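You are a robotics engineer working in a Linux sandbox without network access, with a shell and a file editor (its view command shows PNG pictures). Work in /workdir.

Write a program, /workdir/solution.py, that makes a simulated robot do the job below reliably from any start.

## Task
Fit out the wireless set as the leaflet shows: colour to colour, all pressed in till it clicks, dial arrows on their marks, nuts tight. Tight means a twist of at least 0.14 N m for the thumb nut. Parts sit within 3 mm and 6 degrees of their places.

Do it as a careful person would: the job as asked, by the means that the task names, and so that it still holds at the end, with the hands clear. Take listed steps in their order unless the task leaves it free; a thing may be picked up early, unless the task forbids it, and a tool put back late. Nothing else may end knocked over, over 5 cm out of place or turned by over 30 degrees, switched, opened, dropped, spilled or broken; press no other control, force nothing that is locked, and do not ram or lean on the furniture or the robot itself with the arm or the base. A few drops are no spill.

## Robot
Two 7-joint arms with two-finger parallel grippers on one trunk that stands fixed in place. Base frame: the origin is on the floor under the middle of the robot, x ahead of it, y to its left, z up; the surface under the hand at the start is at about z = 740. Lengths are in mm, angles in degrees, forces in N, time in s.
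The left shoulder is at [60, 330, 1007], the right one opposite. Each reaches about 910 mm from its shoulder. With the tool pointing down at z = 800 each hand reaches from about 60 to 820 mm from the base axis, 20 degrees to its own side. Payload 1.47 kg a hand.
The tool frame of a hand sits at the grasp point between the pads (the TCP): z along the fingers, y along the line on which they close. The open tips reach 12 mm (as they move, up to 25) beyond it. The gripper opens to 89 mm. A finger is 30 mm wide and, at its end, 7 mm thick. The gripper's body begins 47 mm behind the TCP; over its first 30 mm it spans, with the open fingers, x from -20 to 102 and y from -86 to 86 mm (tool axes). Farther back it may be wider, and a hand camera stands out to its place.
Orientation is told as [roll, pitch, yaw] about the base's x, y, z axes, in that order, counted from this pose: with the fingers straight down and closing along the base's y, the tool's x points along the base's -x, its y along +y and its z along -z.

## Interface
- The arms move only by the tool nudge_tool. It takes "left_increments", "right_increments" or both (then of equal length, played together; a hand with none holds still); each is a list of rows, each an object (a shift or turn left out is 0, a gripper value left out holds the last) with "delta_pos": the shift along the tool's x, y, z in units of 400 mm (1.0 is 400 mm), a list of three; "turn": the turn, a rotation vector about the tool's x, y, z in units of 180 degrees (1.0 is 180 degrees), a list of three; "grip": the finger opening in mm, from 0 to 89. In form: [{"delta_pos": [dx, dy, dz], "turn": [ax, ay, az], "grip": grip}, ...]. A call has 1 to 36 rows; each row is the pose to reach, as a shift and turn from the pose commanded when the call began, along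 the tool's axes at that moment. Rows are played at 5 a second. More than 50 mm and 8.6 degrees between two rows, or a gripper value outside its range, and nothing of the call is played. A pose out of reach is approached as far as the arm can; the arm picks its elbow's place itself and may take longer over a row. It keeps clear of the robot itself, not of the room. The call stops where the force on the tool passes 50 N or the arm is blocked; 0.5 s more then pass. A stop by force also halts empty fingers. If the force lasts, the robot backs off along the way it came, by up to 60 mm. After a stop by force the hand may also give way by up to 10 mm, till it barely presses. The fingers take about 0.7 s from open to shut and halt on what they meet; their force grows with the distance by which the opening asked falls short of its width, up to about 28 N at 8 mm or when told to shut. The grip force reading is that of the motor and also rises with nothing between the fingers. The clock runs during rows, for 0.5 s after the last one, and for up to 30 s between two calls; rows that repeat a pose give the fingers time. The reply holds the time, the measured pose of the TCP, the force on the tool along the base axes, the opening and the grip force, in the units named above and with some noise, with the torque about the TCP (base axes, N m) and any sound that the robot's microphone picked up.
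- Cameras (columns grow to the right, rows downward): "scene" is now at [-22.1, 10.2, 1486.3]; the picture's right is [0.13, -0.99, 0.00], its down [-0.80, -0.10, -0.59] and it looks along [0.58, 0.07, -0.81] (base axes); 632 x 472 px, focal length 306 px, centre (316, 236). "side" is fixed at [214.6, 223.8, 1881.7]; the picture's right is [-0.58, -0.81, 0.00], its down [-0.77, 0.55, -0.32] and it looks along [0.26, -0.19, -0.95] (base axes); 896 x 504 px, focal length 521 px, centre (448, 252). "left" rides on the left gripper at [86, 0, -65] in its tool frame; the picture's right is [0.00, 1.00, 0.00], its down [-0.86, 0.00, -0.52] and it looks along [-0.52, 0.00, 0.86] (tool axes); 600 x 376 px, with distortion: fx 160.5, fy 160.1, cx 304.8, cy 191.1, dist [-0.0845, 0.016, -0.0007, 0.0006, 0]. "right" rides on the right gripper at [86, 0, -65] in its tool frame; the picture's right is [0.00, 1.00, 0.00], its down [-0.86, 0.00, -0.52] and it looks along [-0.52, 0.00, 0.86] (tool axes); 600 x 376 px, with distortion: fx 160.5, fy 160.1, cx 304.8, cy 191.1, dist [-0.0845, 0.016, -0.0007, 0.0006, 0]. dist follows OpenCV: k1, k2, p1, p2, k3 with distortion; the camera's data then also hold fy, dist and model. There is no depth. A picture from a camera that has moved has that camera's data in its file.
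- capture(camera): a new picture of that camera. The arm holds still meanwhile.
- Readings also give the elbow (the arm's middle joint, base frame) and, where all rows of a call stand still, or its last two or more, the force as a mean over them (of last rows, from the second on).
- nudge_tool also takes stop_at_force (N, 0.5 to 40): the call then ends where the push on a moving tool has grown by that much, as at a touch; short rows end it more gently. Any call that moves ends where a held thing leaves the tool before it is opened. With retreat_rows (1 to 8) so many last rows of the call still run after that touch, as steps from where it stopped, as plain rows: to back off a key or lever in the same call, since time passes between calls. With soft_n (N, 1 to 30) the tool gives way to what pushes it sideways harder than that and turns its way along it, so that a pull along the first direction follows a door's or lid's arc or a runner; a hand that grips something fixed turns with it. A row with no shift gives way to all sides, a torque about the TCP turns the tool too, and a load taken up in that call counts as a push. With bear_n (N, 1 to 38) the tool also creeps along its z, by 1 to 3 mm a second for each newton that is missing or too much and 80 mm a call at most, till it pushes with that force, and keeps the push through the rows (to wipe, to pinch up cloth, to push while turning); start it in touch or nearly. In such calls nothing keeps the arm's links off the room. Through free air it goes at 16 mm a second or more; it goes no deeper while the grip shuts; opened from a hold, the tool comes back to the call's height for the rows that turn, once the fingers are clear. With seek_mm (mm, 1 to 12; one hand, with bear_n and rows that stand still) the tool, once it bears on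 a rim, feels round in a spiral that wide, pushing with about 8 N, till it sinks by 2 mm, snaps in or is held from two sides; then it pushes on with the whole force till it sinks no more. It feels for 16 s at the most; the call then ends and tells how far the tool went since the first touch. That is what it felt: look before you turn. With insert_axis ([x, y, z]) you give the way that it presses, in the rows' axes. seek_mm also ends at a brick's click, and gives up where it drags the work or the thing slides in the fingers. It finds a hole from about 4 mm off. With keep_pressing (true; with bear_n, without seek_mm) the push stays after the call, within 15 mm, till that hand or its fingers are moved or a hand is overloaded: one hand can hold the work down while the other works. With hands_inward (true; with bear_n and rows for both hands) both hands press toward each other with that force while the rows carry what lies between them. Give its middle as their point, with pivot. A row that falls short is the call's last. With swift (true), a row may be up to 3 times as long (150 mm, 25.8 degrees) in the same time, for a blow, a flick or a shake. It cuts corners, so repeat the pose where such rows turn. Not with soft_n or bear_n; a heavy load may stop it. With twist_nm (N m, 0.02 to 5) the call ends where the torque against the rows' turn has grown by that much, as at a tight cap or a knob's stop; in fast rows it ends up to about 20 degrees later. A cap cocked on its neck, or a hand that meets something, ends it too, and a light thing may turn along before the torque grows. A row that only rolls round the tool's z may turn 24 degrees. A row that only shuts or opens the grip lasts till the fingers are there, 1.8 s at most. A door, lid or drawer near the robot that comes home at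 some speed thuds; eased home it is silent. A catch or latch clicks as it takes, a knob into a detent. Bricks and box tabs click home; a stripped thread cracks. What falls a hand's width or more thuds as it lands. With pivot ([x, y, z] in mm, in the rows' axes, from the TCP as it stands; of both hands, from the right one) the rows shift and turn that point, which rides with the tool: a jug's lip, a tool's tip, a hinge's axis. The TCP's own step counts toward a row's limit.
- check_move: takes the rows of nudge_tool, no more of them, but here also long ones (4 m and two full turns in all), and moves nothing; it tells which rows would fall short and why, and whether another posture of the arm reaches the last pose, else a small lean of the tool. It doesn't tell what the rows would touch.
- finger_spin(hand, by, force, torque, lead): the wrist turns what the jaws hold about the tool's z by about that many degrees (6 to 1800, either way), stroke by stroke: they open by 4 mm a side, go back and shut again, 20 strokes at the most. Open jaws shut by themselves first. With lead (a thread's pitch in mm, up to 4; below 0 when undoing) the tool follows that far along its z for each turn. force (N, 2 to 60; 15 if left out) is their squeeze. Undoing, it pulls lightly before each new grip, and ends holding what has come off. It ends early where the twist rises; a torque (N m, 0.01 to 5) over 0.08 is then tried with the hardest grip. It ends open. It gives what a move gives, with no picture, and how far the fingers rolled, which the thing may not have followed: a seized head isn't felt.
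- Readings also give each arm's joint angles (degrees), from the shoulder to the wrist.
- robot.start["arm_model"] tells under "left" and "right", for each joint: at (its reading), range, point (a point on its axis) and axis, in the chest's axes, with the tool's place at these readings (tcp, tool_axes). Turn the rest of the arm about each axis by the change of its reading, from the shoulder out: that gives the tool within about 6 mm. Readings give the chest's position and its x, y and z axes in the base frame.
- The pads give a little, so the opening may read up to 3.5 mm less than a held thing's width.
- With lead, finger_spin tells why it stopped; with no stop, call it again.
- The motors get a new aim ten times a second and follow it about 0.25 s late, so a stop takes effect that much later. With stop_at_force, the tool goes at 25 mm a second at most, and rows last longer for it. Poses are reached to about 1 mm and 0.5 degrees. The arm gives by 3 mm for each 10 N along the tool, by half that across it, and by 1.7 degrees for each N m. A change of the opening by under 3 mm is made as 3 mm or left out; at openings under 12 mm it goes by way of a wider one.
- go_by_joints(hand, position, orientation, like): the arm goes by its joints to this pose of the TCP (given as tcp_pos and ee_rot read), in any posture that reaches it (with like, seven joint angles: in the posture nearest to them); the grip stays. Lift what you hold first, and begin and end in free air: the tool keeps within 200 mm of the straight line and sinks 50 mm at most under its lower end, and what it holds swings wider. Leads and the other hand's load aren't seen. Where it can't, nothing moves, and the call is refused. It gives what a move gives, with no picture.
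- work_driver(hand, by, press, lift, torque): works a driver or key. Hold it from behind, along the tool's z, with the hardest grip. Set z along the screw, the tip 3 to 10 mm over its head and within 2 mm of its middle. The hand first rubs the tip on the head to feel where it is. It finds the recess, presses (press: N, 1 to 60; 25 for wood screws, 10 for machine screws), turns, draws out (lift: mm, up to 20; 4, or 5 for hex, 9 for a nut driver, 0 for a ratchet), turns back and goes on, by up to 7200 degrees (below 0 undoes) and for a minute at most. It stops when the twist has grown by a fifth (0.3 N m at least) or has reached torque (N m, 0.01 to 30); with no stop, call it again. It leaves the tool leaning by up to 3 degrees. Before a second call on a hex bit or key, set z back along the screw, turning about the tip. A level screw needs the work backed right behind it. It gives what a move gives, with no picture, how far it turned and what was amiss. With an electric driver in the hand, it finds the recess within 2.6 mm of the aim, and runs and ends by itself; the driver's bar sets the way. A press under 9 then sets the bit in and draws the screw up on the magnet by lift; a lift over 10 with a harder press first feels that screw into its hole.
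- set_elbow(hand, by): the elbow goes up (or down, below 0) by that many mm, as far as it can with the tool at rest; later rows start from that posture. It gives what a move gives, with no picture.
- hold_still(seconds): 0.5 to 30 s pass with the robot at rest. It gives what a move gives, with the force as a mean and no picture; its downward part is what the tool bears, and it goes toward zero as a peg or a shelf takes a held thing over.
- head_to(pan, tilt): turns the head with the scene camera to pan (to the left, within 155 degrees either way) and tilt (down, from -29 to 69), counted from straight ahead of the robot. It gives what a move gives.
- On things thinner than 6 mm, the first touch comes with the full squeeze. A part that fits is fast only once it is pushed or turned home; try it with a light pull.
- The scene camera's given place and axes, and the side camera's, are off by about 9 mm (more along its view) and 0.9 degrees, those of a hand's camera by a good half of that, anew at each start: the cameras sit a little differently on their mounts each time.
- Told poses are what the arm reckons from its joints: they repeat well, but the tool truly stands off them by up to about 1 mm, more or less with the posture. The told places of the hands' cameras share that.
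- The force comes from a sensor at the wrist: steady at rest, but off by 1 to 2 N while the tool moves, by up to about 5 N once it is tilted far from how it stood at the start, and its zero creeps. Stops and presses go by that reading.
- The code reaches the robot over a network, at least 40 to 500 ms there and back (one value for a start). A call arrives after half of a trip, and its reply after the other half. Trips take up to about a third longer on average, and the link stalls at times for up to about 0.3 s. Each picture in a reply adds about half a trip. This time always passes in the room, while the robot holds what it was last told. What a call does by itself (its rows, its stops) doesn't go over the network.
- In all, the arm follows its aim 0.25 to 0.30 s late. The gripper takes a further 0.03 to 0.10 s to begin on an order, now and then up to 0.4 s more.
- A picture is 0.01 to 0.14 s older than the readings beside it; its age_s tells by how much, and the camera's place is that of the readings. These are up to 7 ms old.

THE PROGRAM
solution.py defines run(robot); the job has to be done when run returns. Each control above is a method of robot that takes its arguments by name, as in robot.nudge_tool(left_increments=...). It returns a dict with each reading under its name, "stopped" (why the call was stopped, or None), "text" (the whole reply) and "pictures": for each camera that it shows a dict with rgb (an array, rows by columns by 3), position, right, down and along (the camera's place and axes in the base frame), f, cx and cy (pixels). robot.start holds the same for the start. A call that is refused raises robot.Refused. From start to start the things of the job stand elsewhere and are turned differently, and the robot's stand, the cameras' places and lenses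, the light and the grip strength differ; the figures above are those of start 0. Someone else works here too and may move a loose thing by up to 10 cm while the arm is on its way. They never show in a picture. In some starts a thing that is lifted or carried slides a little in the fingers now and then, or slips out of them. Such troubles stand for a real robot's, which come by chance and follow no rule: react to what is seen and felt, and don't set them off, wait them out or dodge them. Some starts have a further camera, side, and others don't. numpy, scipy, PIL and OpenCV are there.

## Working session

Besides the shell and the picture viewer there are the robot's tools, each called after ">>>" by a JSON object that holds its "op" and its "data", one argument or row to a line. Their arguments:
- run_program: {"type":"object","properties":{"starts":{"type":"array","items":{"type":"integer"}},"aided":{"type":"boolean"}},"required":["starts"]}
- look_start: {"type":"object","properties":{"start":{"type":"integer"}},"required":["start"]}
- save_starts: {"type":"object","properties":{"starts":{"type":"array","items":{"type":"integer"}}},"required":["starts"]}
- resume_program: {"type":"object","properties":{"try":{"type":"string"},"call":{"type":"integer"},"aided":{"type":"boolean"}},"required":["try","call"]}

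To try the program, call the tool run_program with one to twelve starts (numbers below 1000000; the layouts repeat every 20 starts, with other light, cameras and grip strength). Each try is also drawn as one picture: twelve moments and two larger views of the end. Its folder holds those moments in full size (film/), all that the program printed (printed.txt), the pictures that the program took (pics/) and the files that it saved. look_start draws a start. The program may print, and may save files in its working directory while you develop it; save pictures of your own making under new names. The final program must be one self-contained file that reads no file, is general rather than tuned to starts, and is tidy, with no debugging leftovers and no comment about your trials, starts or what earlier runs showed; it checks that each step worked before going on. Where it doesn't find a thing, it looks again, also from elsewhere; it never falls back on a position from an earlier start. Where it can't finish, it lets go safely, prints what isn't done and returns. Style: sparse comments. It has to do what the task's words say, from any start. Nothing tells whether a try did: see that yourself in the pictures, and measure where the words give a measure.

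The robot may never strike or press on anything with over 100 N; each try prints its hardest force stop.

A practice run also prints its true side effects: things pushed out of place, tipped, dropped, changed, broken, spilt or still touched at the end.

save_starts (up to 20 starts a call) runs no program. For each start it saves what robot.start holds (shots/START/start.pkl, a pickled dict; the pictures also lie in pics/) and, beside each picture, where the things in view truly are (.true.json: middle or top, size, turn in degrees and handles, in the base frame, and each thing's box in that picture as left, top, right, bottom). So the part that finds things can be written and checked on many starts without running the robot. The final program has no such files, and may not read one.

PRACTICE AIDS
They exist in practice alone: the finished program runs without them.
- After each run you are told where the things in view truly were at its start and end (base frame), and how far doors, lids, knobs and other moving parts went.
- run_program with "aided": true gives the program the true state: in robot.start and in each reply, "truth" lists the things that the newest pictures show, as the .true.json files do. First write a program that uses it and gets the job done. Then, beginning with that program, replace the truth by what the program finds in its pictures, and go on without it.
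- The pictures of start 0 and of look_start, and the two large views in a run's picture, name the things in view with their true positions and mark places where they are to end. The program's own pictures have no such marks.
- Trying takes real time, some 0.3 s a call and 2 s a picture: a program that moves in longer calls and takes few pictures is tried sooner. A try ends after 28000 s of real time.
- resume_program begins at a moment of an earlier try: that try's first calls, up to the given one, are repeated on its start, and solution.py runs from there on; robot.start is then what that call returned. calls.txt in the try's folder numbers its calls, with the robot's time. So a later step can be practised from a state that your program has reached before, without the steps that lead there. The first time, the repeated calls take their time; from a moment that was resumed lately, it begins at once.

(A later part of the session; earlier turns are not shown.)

View /workdir/v/a.png

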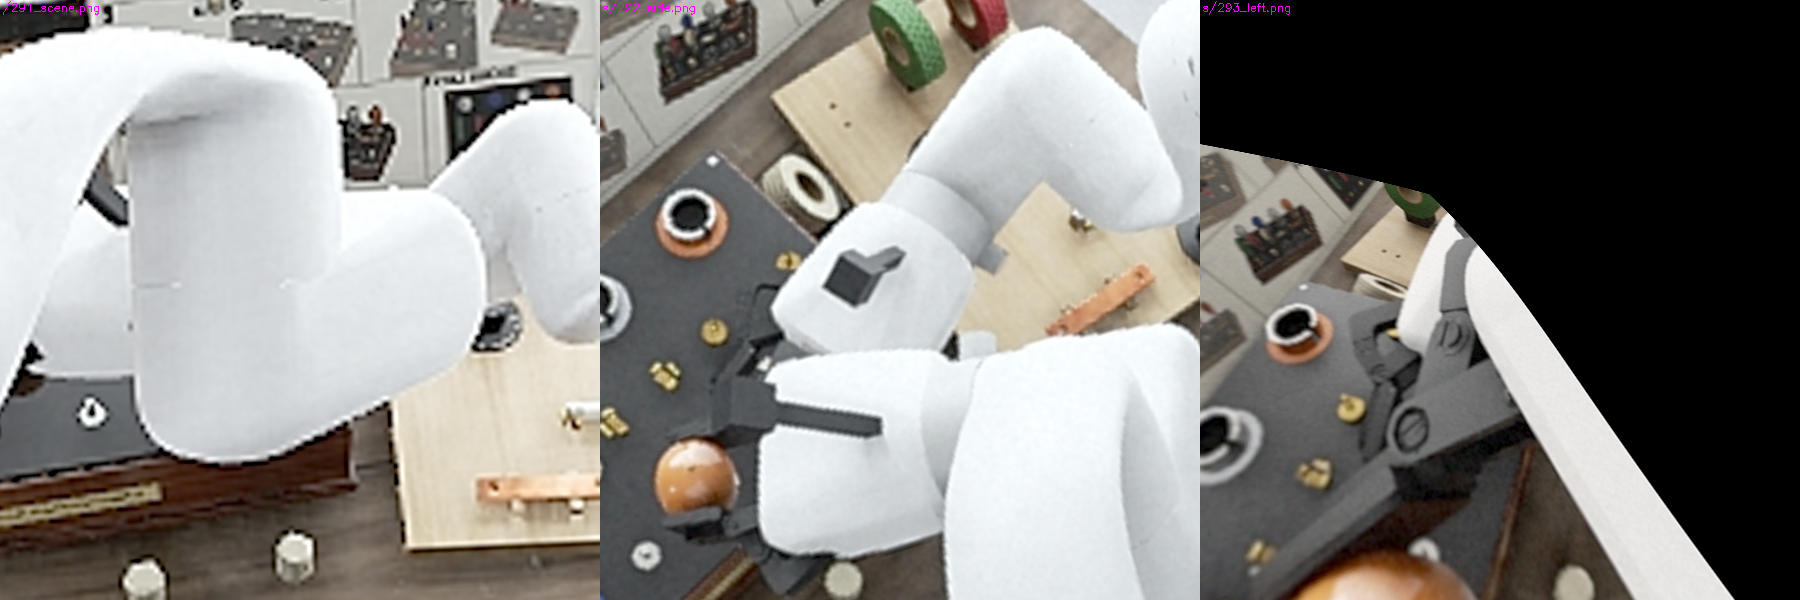

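```bash
cd /workdir && ls && wc -l src/*.py && cat src/n_job.py
```

```text
all27.sh
all35.sh
dev
ds
ex1.py
fakeall.sh
lg.sh
lib0.py
lm.sh
mk.sh
pics
runs
runs_old
shots
show.py
solution.py
src
start0
v
   105 src/a_geom.py
    66 src/b_kin.py
    88 src/c_solid.py
   100 src/d_view.py
   146 src/e_case.py
   137 src/f_shape.py
    97 src/g_fit.py
   145 src/h_room.py
   234 src/i_find.py
   285 src/j_arm.py
   132 src/k_grasp.py
   194 src/l_plan.py
   363 src/m_look.py
   545 src/n_job.py
  2637 total
# ---------------------------------------------------------------- handling

def widest(tool, width, world, most=20):
    """The opening, up to so much over this width, that leaves the most room on both sides of each finger."""
    openings = np.minimum(width + np.arange(4, most + 1, 1.0), 89)
    fingers = np.array([finger_spheres(opening) for opening in openings])
    tops = world.frames[:, 2, 3] + dot(np.abs(world.frames[:, 2, :3]), world.halves)
    gaps = clearance(tool, fingers, world[tops > carry(tool, fingers[0, :8, :3])[:, 2].min()])
    return openings[np.minimum(gaps, (openings - width) / 2).argmax()]


def aslant(kind, width):
    """Whether this opening means a valve that is held aslant by its bulb."""
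    return kind.sort == "valve" and width > 46


def slips(kind, hold, width):
    """Holds into which a part may have slid or turned between the pads."""
    skin = carry(hold, kind.shape.skin[:, :3])
    off_pads = np.abs(skin - (0, 0, tip_reach(width) - 18)) - (15, 0, 18)
    pivot = pose(pos=skin[np.argsort(np.maximum(off_pads[:, ::2], 0).sum(axis=1) - off_pads[:, 1])[:8]].mean(axis=0))
    slides = pose(pos=np.array([(0, 0, 0), (4, 0, 0), (-4, 0, 0), (0, 0, 4), (0, 0, -4), (0, 0, 9), (0, 0, -9)]))
    rolls = spin(unit(np.cross(hold[:3, 2], Y)), (-30, -15, 15, 30)) if aslant(kind, width) else spin(X, (-8, 8) if kind.sort == "valve" else ())
    turns = np.r_[spin(Y, (0, 12, -12, 25, -25, 45, -45, 70, -70)), rolls]
    holds = (slides[:, None] @ pivot @ pose(turns) @ inverse(pivot) @ hold).reshape(-1, 4, 4)
    return np.r_[holds, hold @ pose(spin(X, (-40, -20, -8, 8, 20, 40)))] if kind.sort == "coil" else holds


def fit_hold(arm, views):
    """The held part's pose as the views show it, its match, and the match of the pose in which it is taken to be."""
    kind, cover, best = arm.load.kind, gripper_solids(arm.width).grown(0.5).moved(arm.tool), arm.tool @ arm.hold
    frames = refine(kind.shape, best[None], views, (2, 1.5, 1), cover, stiff(0.4, 0.5))
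    reaches, play = (4, 3, 2, 1.5, 1), stiff((2, 0.5, 2), (0.5, 4, 0.5), arm.tool[:3, :3])
    if aslant(kind, arm.width) and len(views) > 1:
        reaches, play = (10, 7, 4, 2, 1), stiff(5, 10)
    for _ in views[:2]:
        starts = arm.tool @ slips(kind, inverse(arm.tool) @ best, arm.width)
        frames = np.r_[frames, refine(kind.shape, starts, views, reaches, cover, play)]
        scores = match(kind, frames, views, cover)
        shown = scores * sum(np.bincount(sightlines(kind.shape, frames, view, cover)[0], minlength=len(frames)) for view in views)
        scores *= (shown / (shown.max() + 1e-6)) ** 0.25 if len(views) > 1 else 1
        best = frames[scores.argmax()]
    return best, scores.max(), scores[0]


def squared(kind, hold, width):
    """The hold that shutting fingers make of one that is askew."""
    axis, pads = hold[:3, 2 if kind.round else 0], pose(pos=[0, hold[1, 3], tip_reach(width) - 8])
    hold = pads @ pose(align(axis, unit(axis * (1, 0, 1)))) @ inverse(pads) @ hold
    return shifted(hold, -hold[1, 3] * Y)


class Handler(Lookout):
    """Picks parts up, passes them from hand to hand and lays them down."""

    def near_hand(self, arm, part):
        """What the fingers have to keep clear of, the part aside."""
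        other = arm.other
        return self.planner.world(part).near(part.frame[:3, 3], 350) + (gripper_solids(other.width).moved(other.tool) if other.load else Solids())

    def close_on(self, part, grip, views=()):
        """Bring the open fingers about the part and shut them; the views are the other hand's, if that holds it."""
        arm, kind = grip.arm, part.kind
        tool, world = part.frame @ grip.frame, self.near_hand(arm, part)
        opening = widest(tool, grip.width, world)
        away = way_out(arm, tool, opening, world + part.solids)
        if clearance(shifted(tool, away), finger_spheres(arm.width), world + part.solids) < 6:
            arm.grip(opening)
        self.go(arm, shifted(tool, away), tool)
        view, cover = arm.capture(), world.grown(-0.7).near(tool[:3, 3], 200)
        if view.shows(carry(part.frame, kind.shape.hull), cover).mean() > 0.4 and not part.socketed:
            frame = refine(kind.shape, part.frame[None], [view, *views], (3, 2, 1.5), cover, stiff(1.0, 1.0) if views else stiff((1.5, 1.5, 0.3), 0.5))
            if not views and part.troubles < 3 and match(kind, frame, [view], cover)[0] < 0.45 * min(part.score, kind.sure):
                raise Trouble(f"the {kind.name} has moved")
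            shift = frame[0, :3, 3] - part.frame[:3, 3]
            tool = shifted(tool, shift * min(1, 3 / np.linalg.norm(shift + 1e-6)))
        arm.move(shifted(tool, away), shifted(tool, away / 2), grip=opening, step=12)
        arm.nudge(tool, stop_at_force=7, step=4)
        blocked = np.linalg.norm(arm.tool[:3, 3] - tool[:3, 3]) > 3
        if not blocked:
            arm.grip(0)
        if blocked or not (6 if grip.askew else grip.width - 4.5) < arm.width < grip.width + (7.5 if kind.sort == "valve" else 3):
            arm.grip(opening)
            arm.move(shifted(tool, away))
            raise Trouble(f"the {kind.name} was not caught")
        arm.load, arm.grasp, part.left_in, part.socketed = part, grip, None, False
        arm.hold = squared(kind, inverse(grip.frame), arm.width) if grip.askew and not aslant(kind, arm.width) else inverse(grip.frame)

    def check_load(self, arm):
        if arm.load and (arm.width < 4 or "left the tool" in (arm.stopped or "")):
            part, arm.load = arm.load, None
            if not arm.other.load:
                part.fall()
            raise Trouble(f"the {part.kind.name} slipped out")
        if arm.load and not arm.grasp.askew and arm.width < arm.grasp.width - 7:
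            arm.grasp.askew = True
            raise Trouble(f"the {arm.load.kind.name} has shifted in the fingers")

    def pick_up(self, part, grip):
        arm = grip.arm
        part.missed.append(part.frame @ grip.frame)
        self.use(arm)
        self.close_on(part, grip)
        start = arm.aim
        arm.move(shifted(start, 12 * Z), step=4)
        arm.move(shifted(start, 55 * Z), step=20)
        self.check_load(arm)
        part.missed = []

    def middle(self):
        return np.array([self.room.near + 130, np.clip(self.room.case[1, 3], 0, 60), 990])

    def show_hold(self, arm):
        """Hold the load out for the other hand's camera, and correct the hold where the pictures plainly call for it."""
        part, kind = arm.load, arm.load.kind
        tools = pose(spin(Z, np.arange(0, 360, 15)) @ arm.tool[:3, :3], self.middle())
        self.go(arm, tools[np.argmin(arm.reach(tools, self.world(arm), arm.q)[0] + 8 * np.abs(np.abs(tools[:, 1, 1]) - 0.75))])
        self.check_load(arm)
        views = self.look_at_load(arm)
        self.park(arm.other)
        frame, best, kept = fit_hold(arm, views + [arm.capture()])
        plain = views and best > 0.72 * kind.sure
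        if best > (kept * (1.15 if kind.sort == "coil" else 1.4) if plain else max(0.35 * kind.sure, 2 * kept)):
            arm.hold, part.frame = inverse(arm.tool) @ frame, frame
        if plain and best > 0.9 * kind.sure and arm.grasp.askew:
            arm.grasp.askew, arm.grasp.width = False, arm.width + 1
        if views and not plain and best > 1.25 * kept and kind.sort != "valve":
            arm.grasp.askew = True

    def study_hold(self, arm):
        """Check how the part sits in the fingers; gives the case's frame as this hand sees it."""
        self.check_load(arm)
        part, kind, views = arm.load, arm.load.kind, [arm.capture()]
        case = self.follow_case(views) if CASE.moved(self.room.case).distance(part.frame[:3, 3]) < 100 else self.room.case
        if np.linalg.norm(carry(case @ inverse(self.room.case), part.frame[None, :3, 3]) - part.frame[:3, 3]) > 6:
            self.move_case(case)
            raise Trouble("the set has moved")
        frame, best, kept = fit_hold(arm, views)
        slid, tilted = np.linalg.norm(untwist(inverse(part.frame) @ frame).reshape(2, 3), axis=1)
        if best < 0.4 * kind.sure or (best > 1.2 * kept and (slid > 4.5 or tilted > 10)):
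            with suppress(Trouble):
                self.show_hold(arm)
            if not arm.load:
                raise Trouble(f"the {kind.name} slipped out")
        elif kind.name == "dial":
            frame, plainness = best_spin(kind, part.frame, views, self.cover(part), 25)
            arm.hold = inverse(arm.tool) @ frame if plainness > 0.33 else arm.hold
        return case

    def let_go(self, arm):
        part, arm.load = arm.load, None
        world = self.near_hand(arm, part)
        opening = widest(arm.tool, arm.grasp.width, world, 14)
        arm.grip(opening)
        start, away = arm.tool, way_out(arm, arm.tool, opening, world + part.solids, 50)
        arm.nudge(shifted(arm.aim, away / 5), step=5)
        arm.move(shifted(start, away))

    def hand_over(self, giver, grip):
        part, taker, world = giver.load, grip.arm, self.planner.world()
        frames = pose(Rotation.random(1500, 0).as_matrix(), self.middle() + self.planner.dice.uniform(-55, 55, (1500, 3)))
        tools = [frames @ inverse(giver.hold), frames @ grip.frame]
        facing = sum(arm.side * tool[:, 1, 2] + np.maximum(tool[:, 2, 2], 0) for arm, tool in zip((giver, taker), tools))
        facing[np.minimum(*(clearance(tool, BODY, world + TRUNK) for tool in tools)) < 45] = np.inf
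        best = np.argsort(facing)[:250]
        first, second = (arm.reach(tool[best], world, arm.q, cling=0.5)[0] for arm, tool in zip((giver, taker), tools))
        cost = first + second + frames[best, 2, 3] / 100 + facing[best]
        if np.isinf(cost.min()):
            raise Trouble("the hands can't meet")
        meeting = frames[best[cost.argmin()]]
        self.go(giver, meeting @ inverse(giver.hold))
        self.study_hold(giver)
        if np.abs(untwist(inverse(meeting) @ part.frame)).max() > 5:
            self.go(giver, meeting @ inverse(giver.hold))
        self.close_on(part, grip, [giver.capture()])
        self.let_go(giver)
        self.check_load(taker)
        self.park(giver)

    def over(self, arms, tools, width, height, world, extra=0):
        """Bring one of the arms to so high above the handiest of these tool poses; gives the arm and that pose's index."""
        path = shifted(tools[:, None], np.outer(np.linspace(0, height, 4), Z))
        gaps = np.minimum(clearance(path, finger_spheres(width), world), clearance(path, BODY, world) / 2).min(axis=1)
        risk = np.where(gaps > -1, np.maximum(5 - gaps, 0) ** 2 / 3 + (angle_between(tools[:, :3, 2], -Z) / 60) ** 2, np.inf)
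        costs = risk + extra + [sum(arm.reach(path[:, k], world, arm.q)[0] for k in (0, -1)) / 2 for arm in arms]
        for flat in np.argsort(costs, axis=None)[:min(4, np.isfinite(costs).sum())]:
            arm, pick = arms[flat // len(tools)], flat % len(tools)
            self.check_load(arm)
            with suppress(Trouble):
                self.use(arm)
                self.go(arm, path[pick, -1], tools[pick])
                return arm, pick
        raise Trouble("there is no room for the hand")

    def hover(self, arm, targets, height):
        """Carry the part to so high above the handiest of these poses and check on it; gives that pose as this hand sees it."""
        case = None
        for _ in range(2):
            tools = targets @ inverse(arm.hold)
            straddles = clearance(tools, gap_spheres(arm.width), self.planner.ground()) < 0
            pick = self.over([arm], tools, arm.width + 4, height + 15, self.planner.world(), 15 * straddles)[1]
            arm.move(shifted(tools[pick], height * Z))
            case = self.study_hold(arm) if case is None else case
            if np.abs(untwist(inverse(shifted(targets[pick], height * Z)) @ arm.tool @ arm.hold)).max() < 8:
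                break
        return case @ inverse(self.room.case) @ targets[pick]

    def lay_down(self, arm, targets):
        part, height = arm.load, 40 if arm.grasp.askew else 18
        target = self.hover(arm, targets, height)
        tool = target @ inverse(arm.hold)
        arm.move(shifted(tool, height * Z))
        arm.nudge(shifted(tool, 6 * Z), stop_at_force=4, step=4)
        if not arm.stopped:
            arm.touch(12, 3)
        self.check_load(arm)
        self.let_go(arm)
        part.frame = target
        if arm.grasp.askew:
            part.fall()

    def get_rid_of(self, arm):
        """Lay the load down in the open: as it rests if that can be done, else in any way; a valve in a doubtful hold on its side."""
        part, world = arm.load, self.planner.world()
        rests = [tilt for tilt in part.kind.rests if tilt != (0 if part.kind.sort == "coil" else 46)]
        ways = [(rests, 2), (rests, 8), ((60, 120), 4), ((30, 150), 4), ((0, 180), 8)]
        if part.kind.sort == "valve" and (arm.grasp.askew or aslant(part.kind, arm.width)):
            ways = [(rests[1:], 2), (rests[1:], 6)] + ways
        for tilts, count in ways:
            places = [rest @ part.kind.grasps.copies for tilt in tilts
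                      for rest in self.planner.resting_places(part, tilt, part.frame[:3, 3], world, count)]
            arm.grasp.askew |= tilts is not rests
            with suppress(Trouble):
                if places:
                    self.lay_down(arm, np.concatenate(places))
            if not arm.load:
                return
        for _ in range(3):
            arm.nudge(shifted(arm.aim, -100 * Z), stop_at_force=4, step=4)
            if arm.stopped:
                break
        self.let_go(arm)
        part.fall()

    def empty_hands(self):
        for arm in self.arms:
            with suppress(Trouble):
                self.check_load(arm)
            with suppress(Trouble):
                if arm.load and arm.other.load:
                    self.let_go(arm)
                if arm.load:
                    arm.nudge(shifted(arm.aim, 25 * Z), step=6)
                    self.check_load(arm)
                    self.show_hold(arm)
            with suppress(Trouble):
                if arm.load:
                    self.get_rid_of(arm)


# ---------------------------------------------------------------- the job

class Fitter(Handler):
    """Brings the parts into their seats and makes them fast."""

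    def feel_in(self, arm, seat, home, trial, last):
        """Feel round for the seat with the held part and push; gives whether the part may be left there."""
        tool, clicks = home @ inverse(arm.hold), arm.clicks
        arm.move(shifted(tool, (seat.entry + 3) * Z), step=6)
        arm.bear(12 if seat.snaps else 10, 3 + min(trial, 2))
        self.check_load(arm)
        aside, above = np.linalg.norm((arm.tool - tool)[:2, 3]), (arm.tool - tool)[2, 3]
        entered = -6 < above < seat.snug and aside < 3.8 + 0.6 * trial
        if not (entered and seat.snaps) or arm.clicks > clicks:
            return entered
        sunk = arm.push(42, 9)
        self.check_load(arm)
        if seat.kind.name == "cartridge":
            return last or sunk > 7
        return aside < 2.3 and above > -0.7 and (sunk < 9 if seat.kind.round else last and sunk < 3)

    def draw_out(self, arm, seat, home):
        """Lift the held part off its seat, or push it home if it proves to stick in it; gives whether it came off."""
        rise = (seat.entry + 12 + home[2, 3] - arm.load.frame[2, 3]) * Z
        top = shifted(arm.tool, rise)
        arm.nudge(top, step=6)
        self.check_load(arm)
        if not arm.caught:
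            arm.move(top, step=6)
            return True
        arm.nudge(shifted(arm.aim, -rise), step=6)
        if seat.snaps:
            arm.push(42, 9)
            self.check_load(arm)
        return False

    def key_in(self, arm, seat, home):
        """Lower the held valve at several places till its base enters, then press at several turns till its key does; gives whether the base did."""
        def height():
            self.check_load(arm)
            return arm.load.frame[2, 3] - home[2, 3]

        def lift(above, turn):
            tool = shifted(home @ pose(spin(Z, turn), place) @ inverse(arm.hold), above * Z)
            arm.move(shifted(arm.tool, (above - height()) * Z), tool, step=5)

        clicks, rim = arm.clicks, np.inf
        for place in np.r_[[0 * Z], circle(6) * 2.4, circle(12) * 4.6]:
            lift(seat.entry + 6, 0)
            arm.touch(seat.entry + 11, 5)
            touched = height()
            if touched < 1.5:
                return False
            if touched < rim - 2.5:
                arm.push(15, 6)
                if height() < max(touched - 2.5, 8):
                    break
                rim = touched
        else:
            return False
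        highest = -np.inf
        for tries, turn in enumerate((0, 6, -6, 12, -12, 18, -18, 0)):
            if arm.clicks > clicks or height() < highest - 2.3:
                break
            if tries:
                place = (inverse(home) @ arm.load.frame)[:3, 3] * (1, 1, 0)
                lift(height() + 6, turn)
            arm.push(22, 16)
            highest = max(highest, height())
        if arm.clicks == clicks:
            arm.push(29)
            self.check_load(arm)
        return True

    def insert(self, arm, seat, targets):
        """Bring the held part into its seat and push; gives whether it clicked."""
        kind, clicks = seat.kind, arm.clicks
        slides = (0, 1.6, -1.6, 0, 0) if kind.name == "cartridge" else (0, 0, 0)
        for trial, slide in enumerate(slides):
            if trial and not slide:
                self.show_hold(arm)
            if not slide:
                target = self.hover(arm, targets, seat.entry + 12)
            if arm.grasp.askew:
                raise Trouble(f"the {kind.name} sits askew in the fingers")
            home = target @ pose(pos=slide * Z)
            arm.move(shifted(home @ inverse(arm.hold), (seat.entry + 12) * Z), step=6)
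            entered = self.key_in(arm, seat, home) if kind.sort == "valve" else self.feel_in(arm, seat, home, trial, trial + 1 == len(slides))
            if entered or arm.clicks > clicks or not self.draw_out(arm, seat, home):
                return arm.clicks > clicks
        raise Trouble(f"the {kind.name} did not go in")

    def stand_over(self, place, width, part, leans=(0,)):
        """Bring the handier hand, pointing down at this opening, above the place; gives the arm and its pose with the tips there."""
        rots = (spin(Z, np.arange(0, 360, 15))[:, None] @ spin(Y, np.array(leans)) @ TOOL_DOWN).reshape(-1, 3, 3)
        tools = pose(rots, place - tip_reach(width) * rots[:, :, 2])
        arm, pick = self.over(self.arms, tools, width, 50, self.planner.ground(part) + self.room.walls())
        arm.move(arm.aim, shifted(tools[pick], 30 * Z), grip=width, step=5)
        return arm, tools[pick]

    def press_home(self, part):
        """Press on the part's top with shut fingers; gives whether it clicked."""
        top = np.r_[part.frame[:2, 3], carry(part.frame, part.kind.shape.hull)[:, 2].max()]
        try:
            arm, tool = self.stand_over(top, 0, part)
        except Trouble:
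            arm, tool = self.stand_over(top, 0, part, (-24, -12, 12, 24))
        clicks = arm.clicks
        arm.move(shifted(tool, 8 * Z))
        arm.touch(18)
        if arm.stopped and arm.clicks == clicks:
            arm.push(44)
        arm.move(shifted(tool, 40 * Z))
        return arm.clicks > clicks

    def tighten(self, part, seat):
        """Spin the nut down its stud; gives whether it was there and came tight."""
        arm, tool = self.stand_over((self.room.case @ seat.frame)[:3, 3] + Z, 32, part)
        arm.nudge(tool, stop_at_force=8, step=5)
        tight = there = np.linalg.norm((arm.tool - tool)[:3, 3]) < 3
        if there:
            arm.grip(0)
            tight = there = 18 < arm.width < 25
            arm.grip(32)
        for _ in range(4 * there):
            arm.call("finger_spin", hand=arm.hand, by=1800, torque=0.2, lead=0.8)
            tight, arm.aim = "torque" in (arm.stopped or ""), arm.tool
            if arm.stopped:
                break
        arm.move(shifted(arm.aim, 45 * Z))
        return tight

    def height_in(self, part, seat):
        """How far close pictures show the part above its place in the seat; None if it is not in the seat."""
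        kind, home, views = part.kind, self.room.case @ seat.frame, []
        if part.socketed:
            return part.frame[2, 3] - home[2, 3]
        if kind.round and abs(home[2, 2]) > 0.99:
            home = home @ pose(spin(Z, angle_about(Z, home[:3, 0], part.frame[:3, 0])))
        cover, starts = self.planner.ground(part).grown(-0.7).near(home[:3, 3], 200), shifted(home, np.outer(np.arange(0, seat.snug + 3, 2), Z))
        for enough in (0.4, 0.3) if kind.name == "link" else (0.75, 0.65):
            sides = [unseen_side(views, home[:3, 3])] if views else []
            new = self.look(home[:3, 3], kind.size, 2, without=[part], wanted=sides, downs=(35, 52))
            views += [corrected(view, self.follow_case([view]), self.room.case) for view in new]
            frames = refine(kind.shape, starts, views, (3, 2, 1.5), cover, stiff((0.5, 0.5, 2), 1.5))
            scores = match(kind, frames, views, cover)
            off = (frames[scores.argmax()] - home)[:3, 3]
            if scores.max() > enough * kind.sure and np.linalg.norm(off[:2]) < 2.5 and off[2] < seat.snug + 3:
                part.frame, part.score = frames[scores.argmax()], scores.max()
                return off[2]
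        return None

    def make_fast(self, part, seat):
        """Press or screw a part that stands in its seat home; gives whether it is home."""
        if part.kind.name == "nut":
            return any(self.tighten(part, seat) and (self.height_in(part, seat) or 0) < 2.5 for _ in range(2))
        for tries in range(3):
            height = self.height_in(part, seat)
            if height is None or part.kind.name == "link":
                return height is not None
            if tries == 2:
                return height < 1.5 and part.score > part.kind.sure
            if self.press_home(part):
                return True

    def set_arrow(self, part, seat):
        """Turn a seated dial till its arrow is on the mark; gives whether it is."""
        home = self.room.case @ seat.frame
        for tries in range(3):
            views = self.look(home[:3, 3], 25, 2, without=[part], downs=(52, 70))
            part.frame, plainness = best_spin(part.kind, home, views, self.cover(part))
            error = angle_about(Z, part.frame[:3, 0], home[:3, 0])
            if abs(error) < 2.5 + tries or tries == 2 or plainness < 0.3:
                return abs(error) < 5.5 and plainness >= 0.3
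            arm, tool = self.stand_over(home[:3, 3] - 3 * Z, 46, part)
            arm.nudge(tool, stop_at_force=8, step=5)
            arm.grip(0)
            arm.nudge(arm.aim @ pose(spin(Z, -error)), twist_nm=0.6, step=2)
            arm.grip(46)
            arm.move(shifted(arm.tool, 45 * Z))

    def bring(self, part, move):
        arm, seat = move.grips[-1].arm, move.seat
        self.pick_up(part, move.grips[0])
        if len(move.grips) > 1:
            self.hand_over(move.grips[0].arm, move.grips[1])
        if not seat:
            return self.lay_down(arm, move.target @ (part.kind.grasps.copies if abs(move.target[2, 2]) > 0.99 else pose()[None]))
        if part.kind.sort == "coil":
            self.show_hold(arm)
        clicked = self.insert(arm, seat, move.target[None] if part.kind.keyed else move.target @ part.kind.grasps.copies)
        part.left_in, part.seat = seat, seat if clicked else None
        if part.kind.sort == "valve" and not clicked:
            part.socketed, part.frame = True, shifted(self.room.case @ seat.frame, 4 * Z)
        self.let_go(arm)
        self.finish(part, seat)

    def finish(self, part, seat):
        if not (part.seat or self.make_fast(part, seat)):
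            raise Trouble(f"the {part.kind.name} is not fast")
        part.seat, part.frame = seat, self.room.case @ seat.frame

    def recover(self, seat):
        """Put down whatever is held, and look for whatever fell; it may have stayed in the seat."""
        self.empty_hands()
        for part in self.parts:
            if part.fell_at is not None:
                place, part.fell_at, part.frame = part.fell_at, None, self.room.case @ seat.frame
                if part.kind is seat.kind and np.linalg.norm(place - part.frame[:3, 3]) < 60 and self.height_in(part, seat) is not None:
                    part.left_in, part.socketed = seat, part.kind.sort == "valve"
                    return self.finish(part, seat)
                part.frame = None
                self.seek_near(part, place)

    def advance(self, part, seat):
        """One more move toward filling the seat."""
        views = self.inspect(part)
        move = self.planner.route(part, seat, not part.kind.keyed or self.find_key(part, views))
        for neighbour in self.planner.in_the_way(part) if move.cost > 14 else ():
            if np.isfinite(self.planner.put_aside(neighbour, part.frame[:3, 3]).cost):
                self.inspect(neighbour)
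                part, move = neighbour, self.planner.put_aside(neighbour, part.frame[:3, 3])
                break
        taking = self.planner.takings(part).min() if np.isfinite(move.cost) else np.inf
        cost, grip = self.planner.snatch(part) if taking > 7 else (np.inf, None)
        if cost + 5 < taking:
            self.pick_up(part, grip)
        elif np.isfinite(move.cost):
            self.bring(part, move)
        else:
            raise Trouble(f"the {part.kind.name} can't be taken")
        self.recover(seat)

    def fill(self, seat):
        """Fill the seat, trying again after each trouble."""
        for _ in range(24):
            part = next((part for part in self.parts if part.left_in is seat and part.frame is not None), None) or self.locate(seat.kind)
            if part is None:
                return
            try:
                if not part.seat:
                    self.advance(part, seat)
                if part.seat:
                    seat.done = part.kind.name != "dial" or self.set_arrow(part, seat)
                    return
            except Trouble:
                part.troubles += 1
                with suppress(Trouble):
                    self.recover(seat)
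                    self.track_case()
                if part.troubles % 3 == 0 and self.sweeps < MOST_SWEEPS:
                    if part.frame is not None and not part.left_in and part.score < 1.2 * part.kind.sure:
                        self.ghosts.append(Part(part.kind, part.frame))
                        part.frame = None
                    self.review()

    def check_beside(self, seat):
        """Something was heard to come off: give up the seats nearby that have lost their parts."""
        for part in self.parts:
            beside = part.seat and part.kind.sort != "valve" and 0 < np.linalg.norm((part.seat.frame - seat.frame)[:2, 3]) < 72
            if beside and self.height_in(part, part.seat) is None:
                part.seat.done, part.seat, part.left_in, part.frame = False, None, None, None

    def fit_out(self, seats):
        self.survey()
        for seat in seats * 2:
            pops = self.state["pops"]
            if not seat.done:
                self.fill(seat)
            if self.state["pops"] > pops:
                self.check_beside(seat)
        self.empty_hands()
        for arm in self.arms:
            self.park(arm)


def run(robot):
    seats = leaflet()
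    try:
        Fitter(robot).fit_out(seats)
    except Trouble as trouble:
        print("Gave up:", trouble)
    for seat in seats:
        if not seat.done:
            print("Not done:", seat.kind.name)
```

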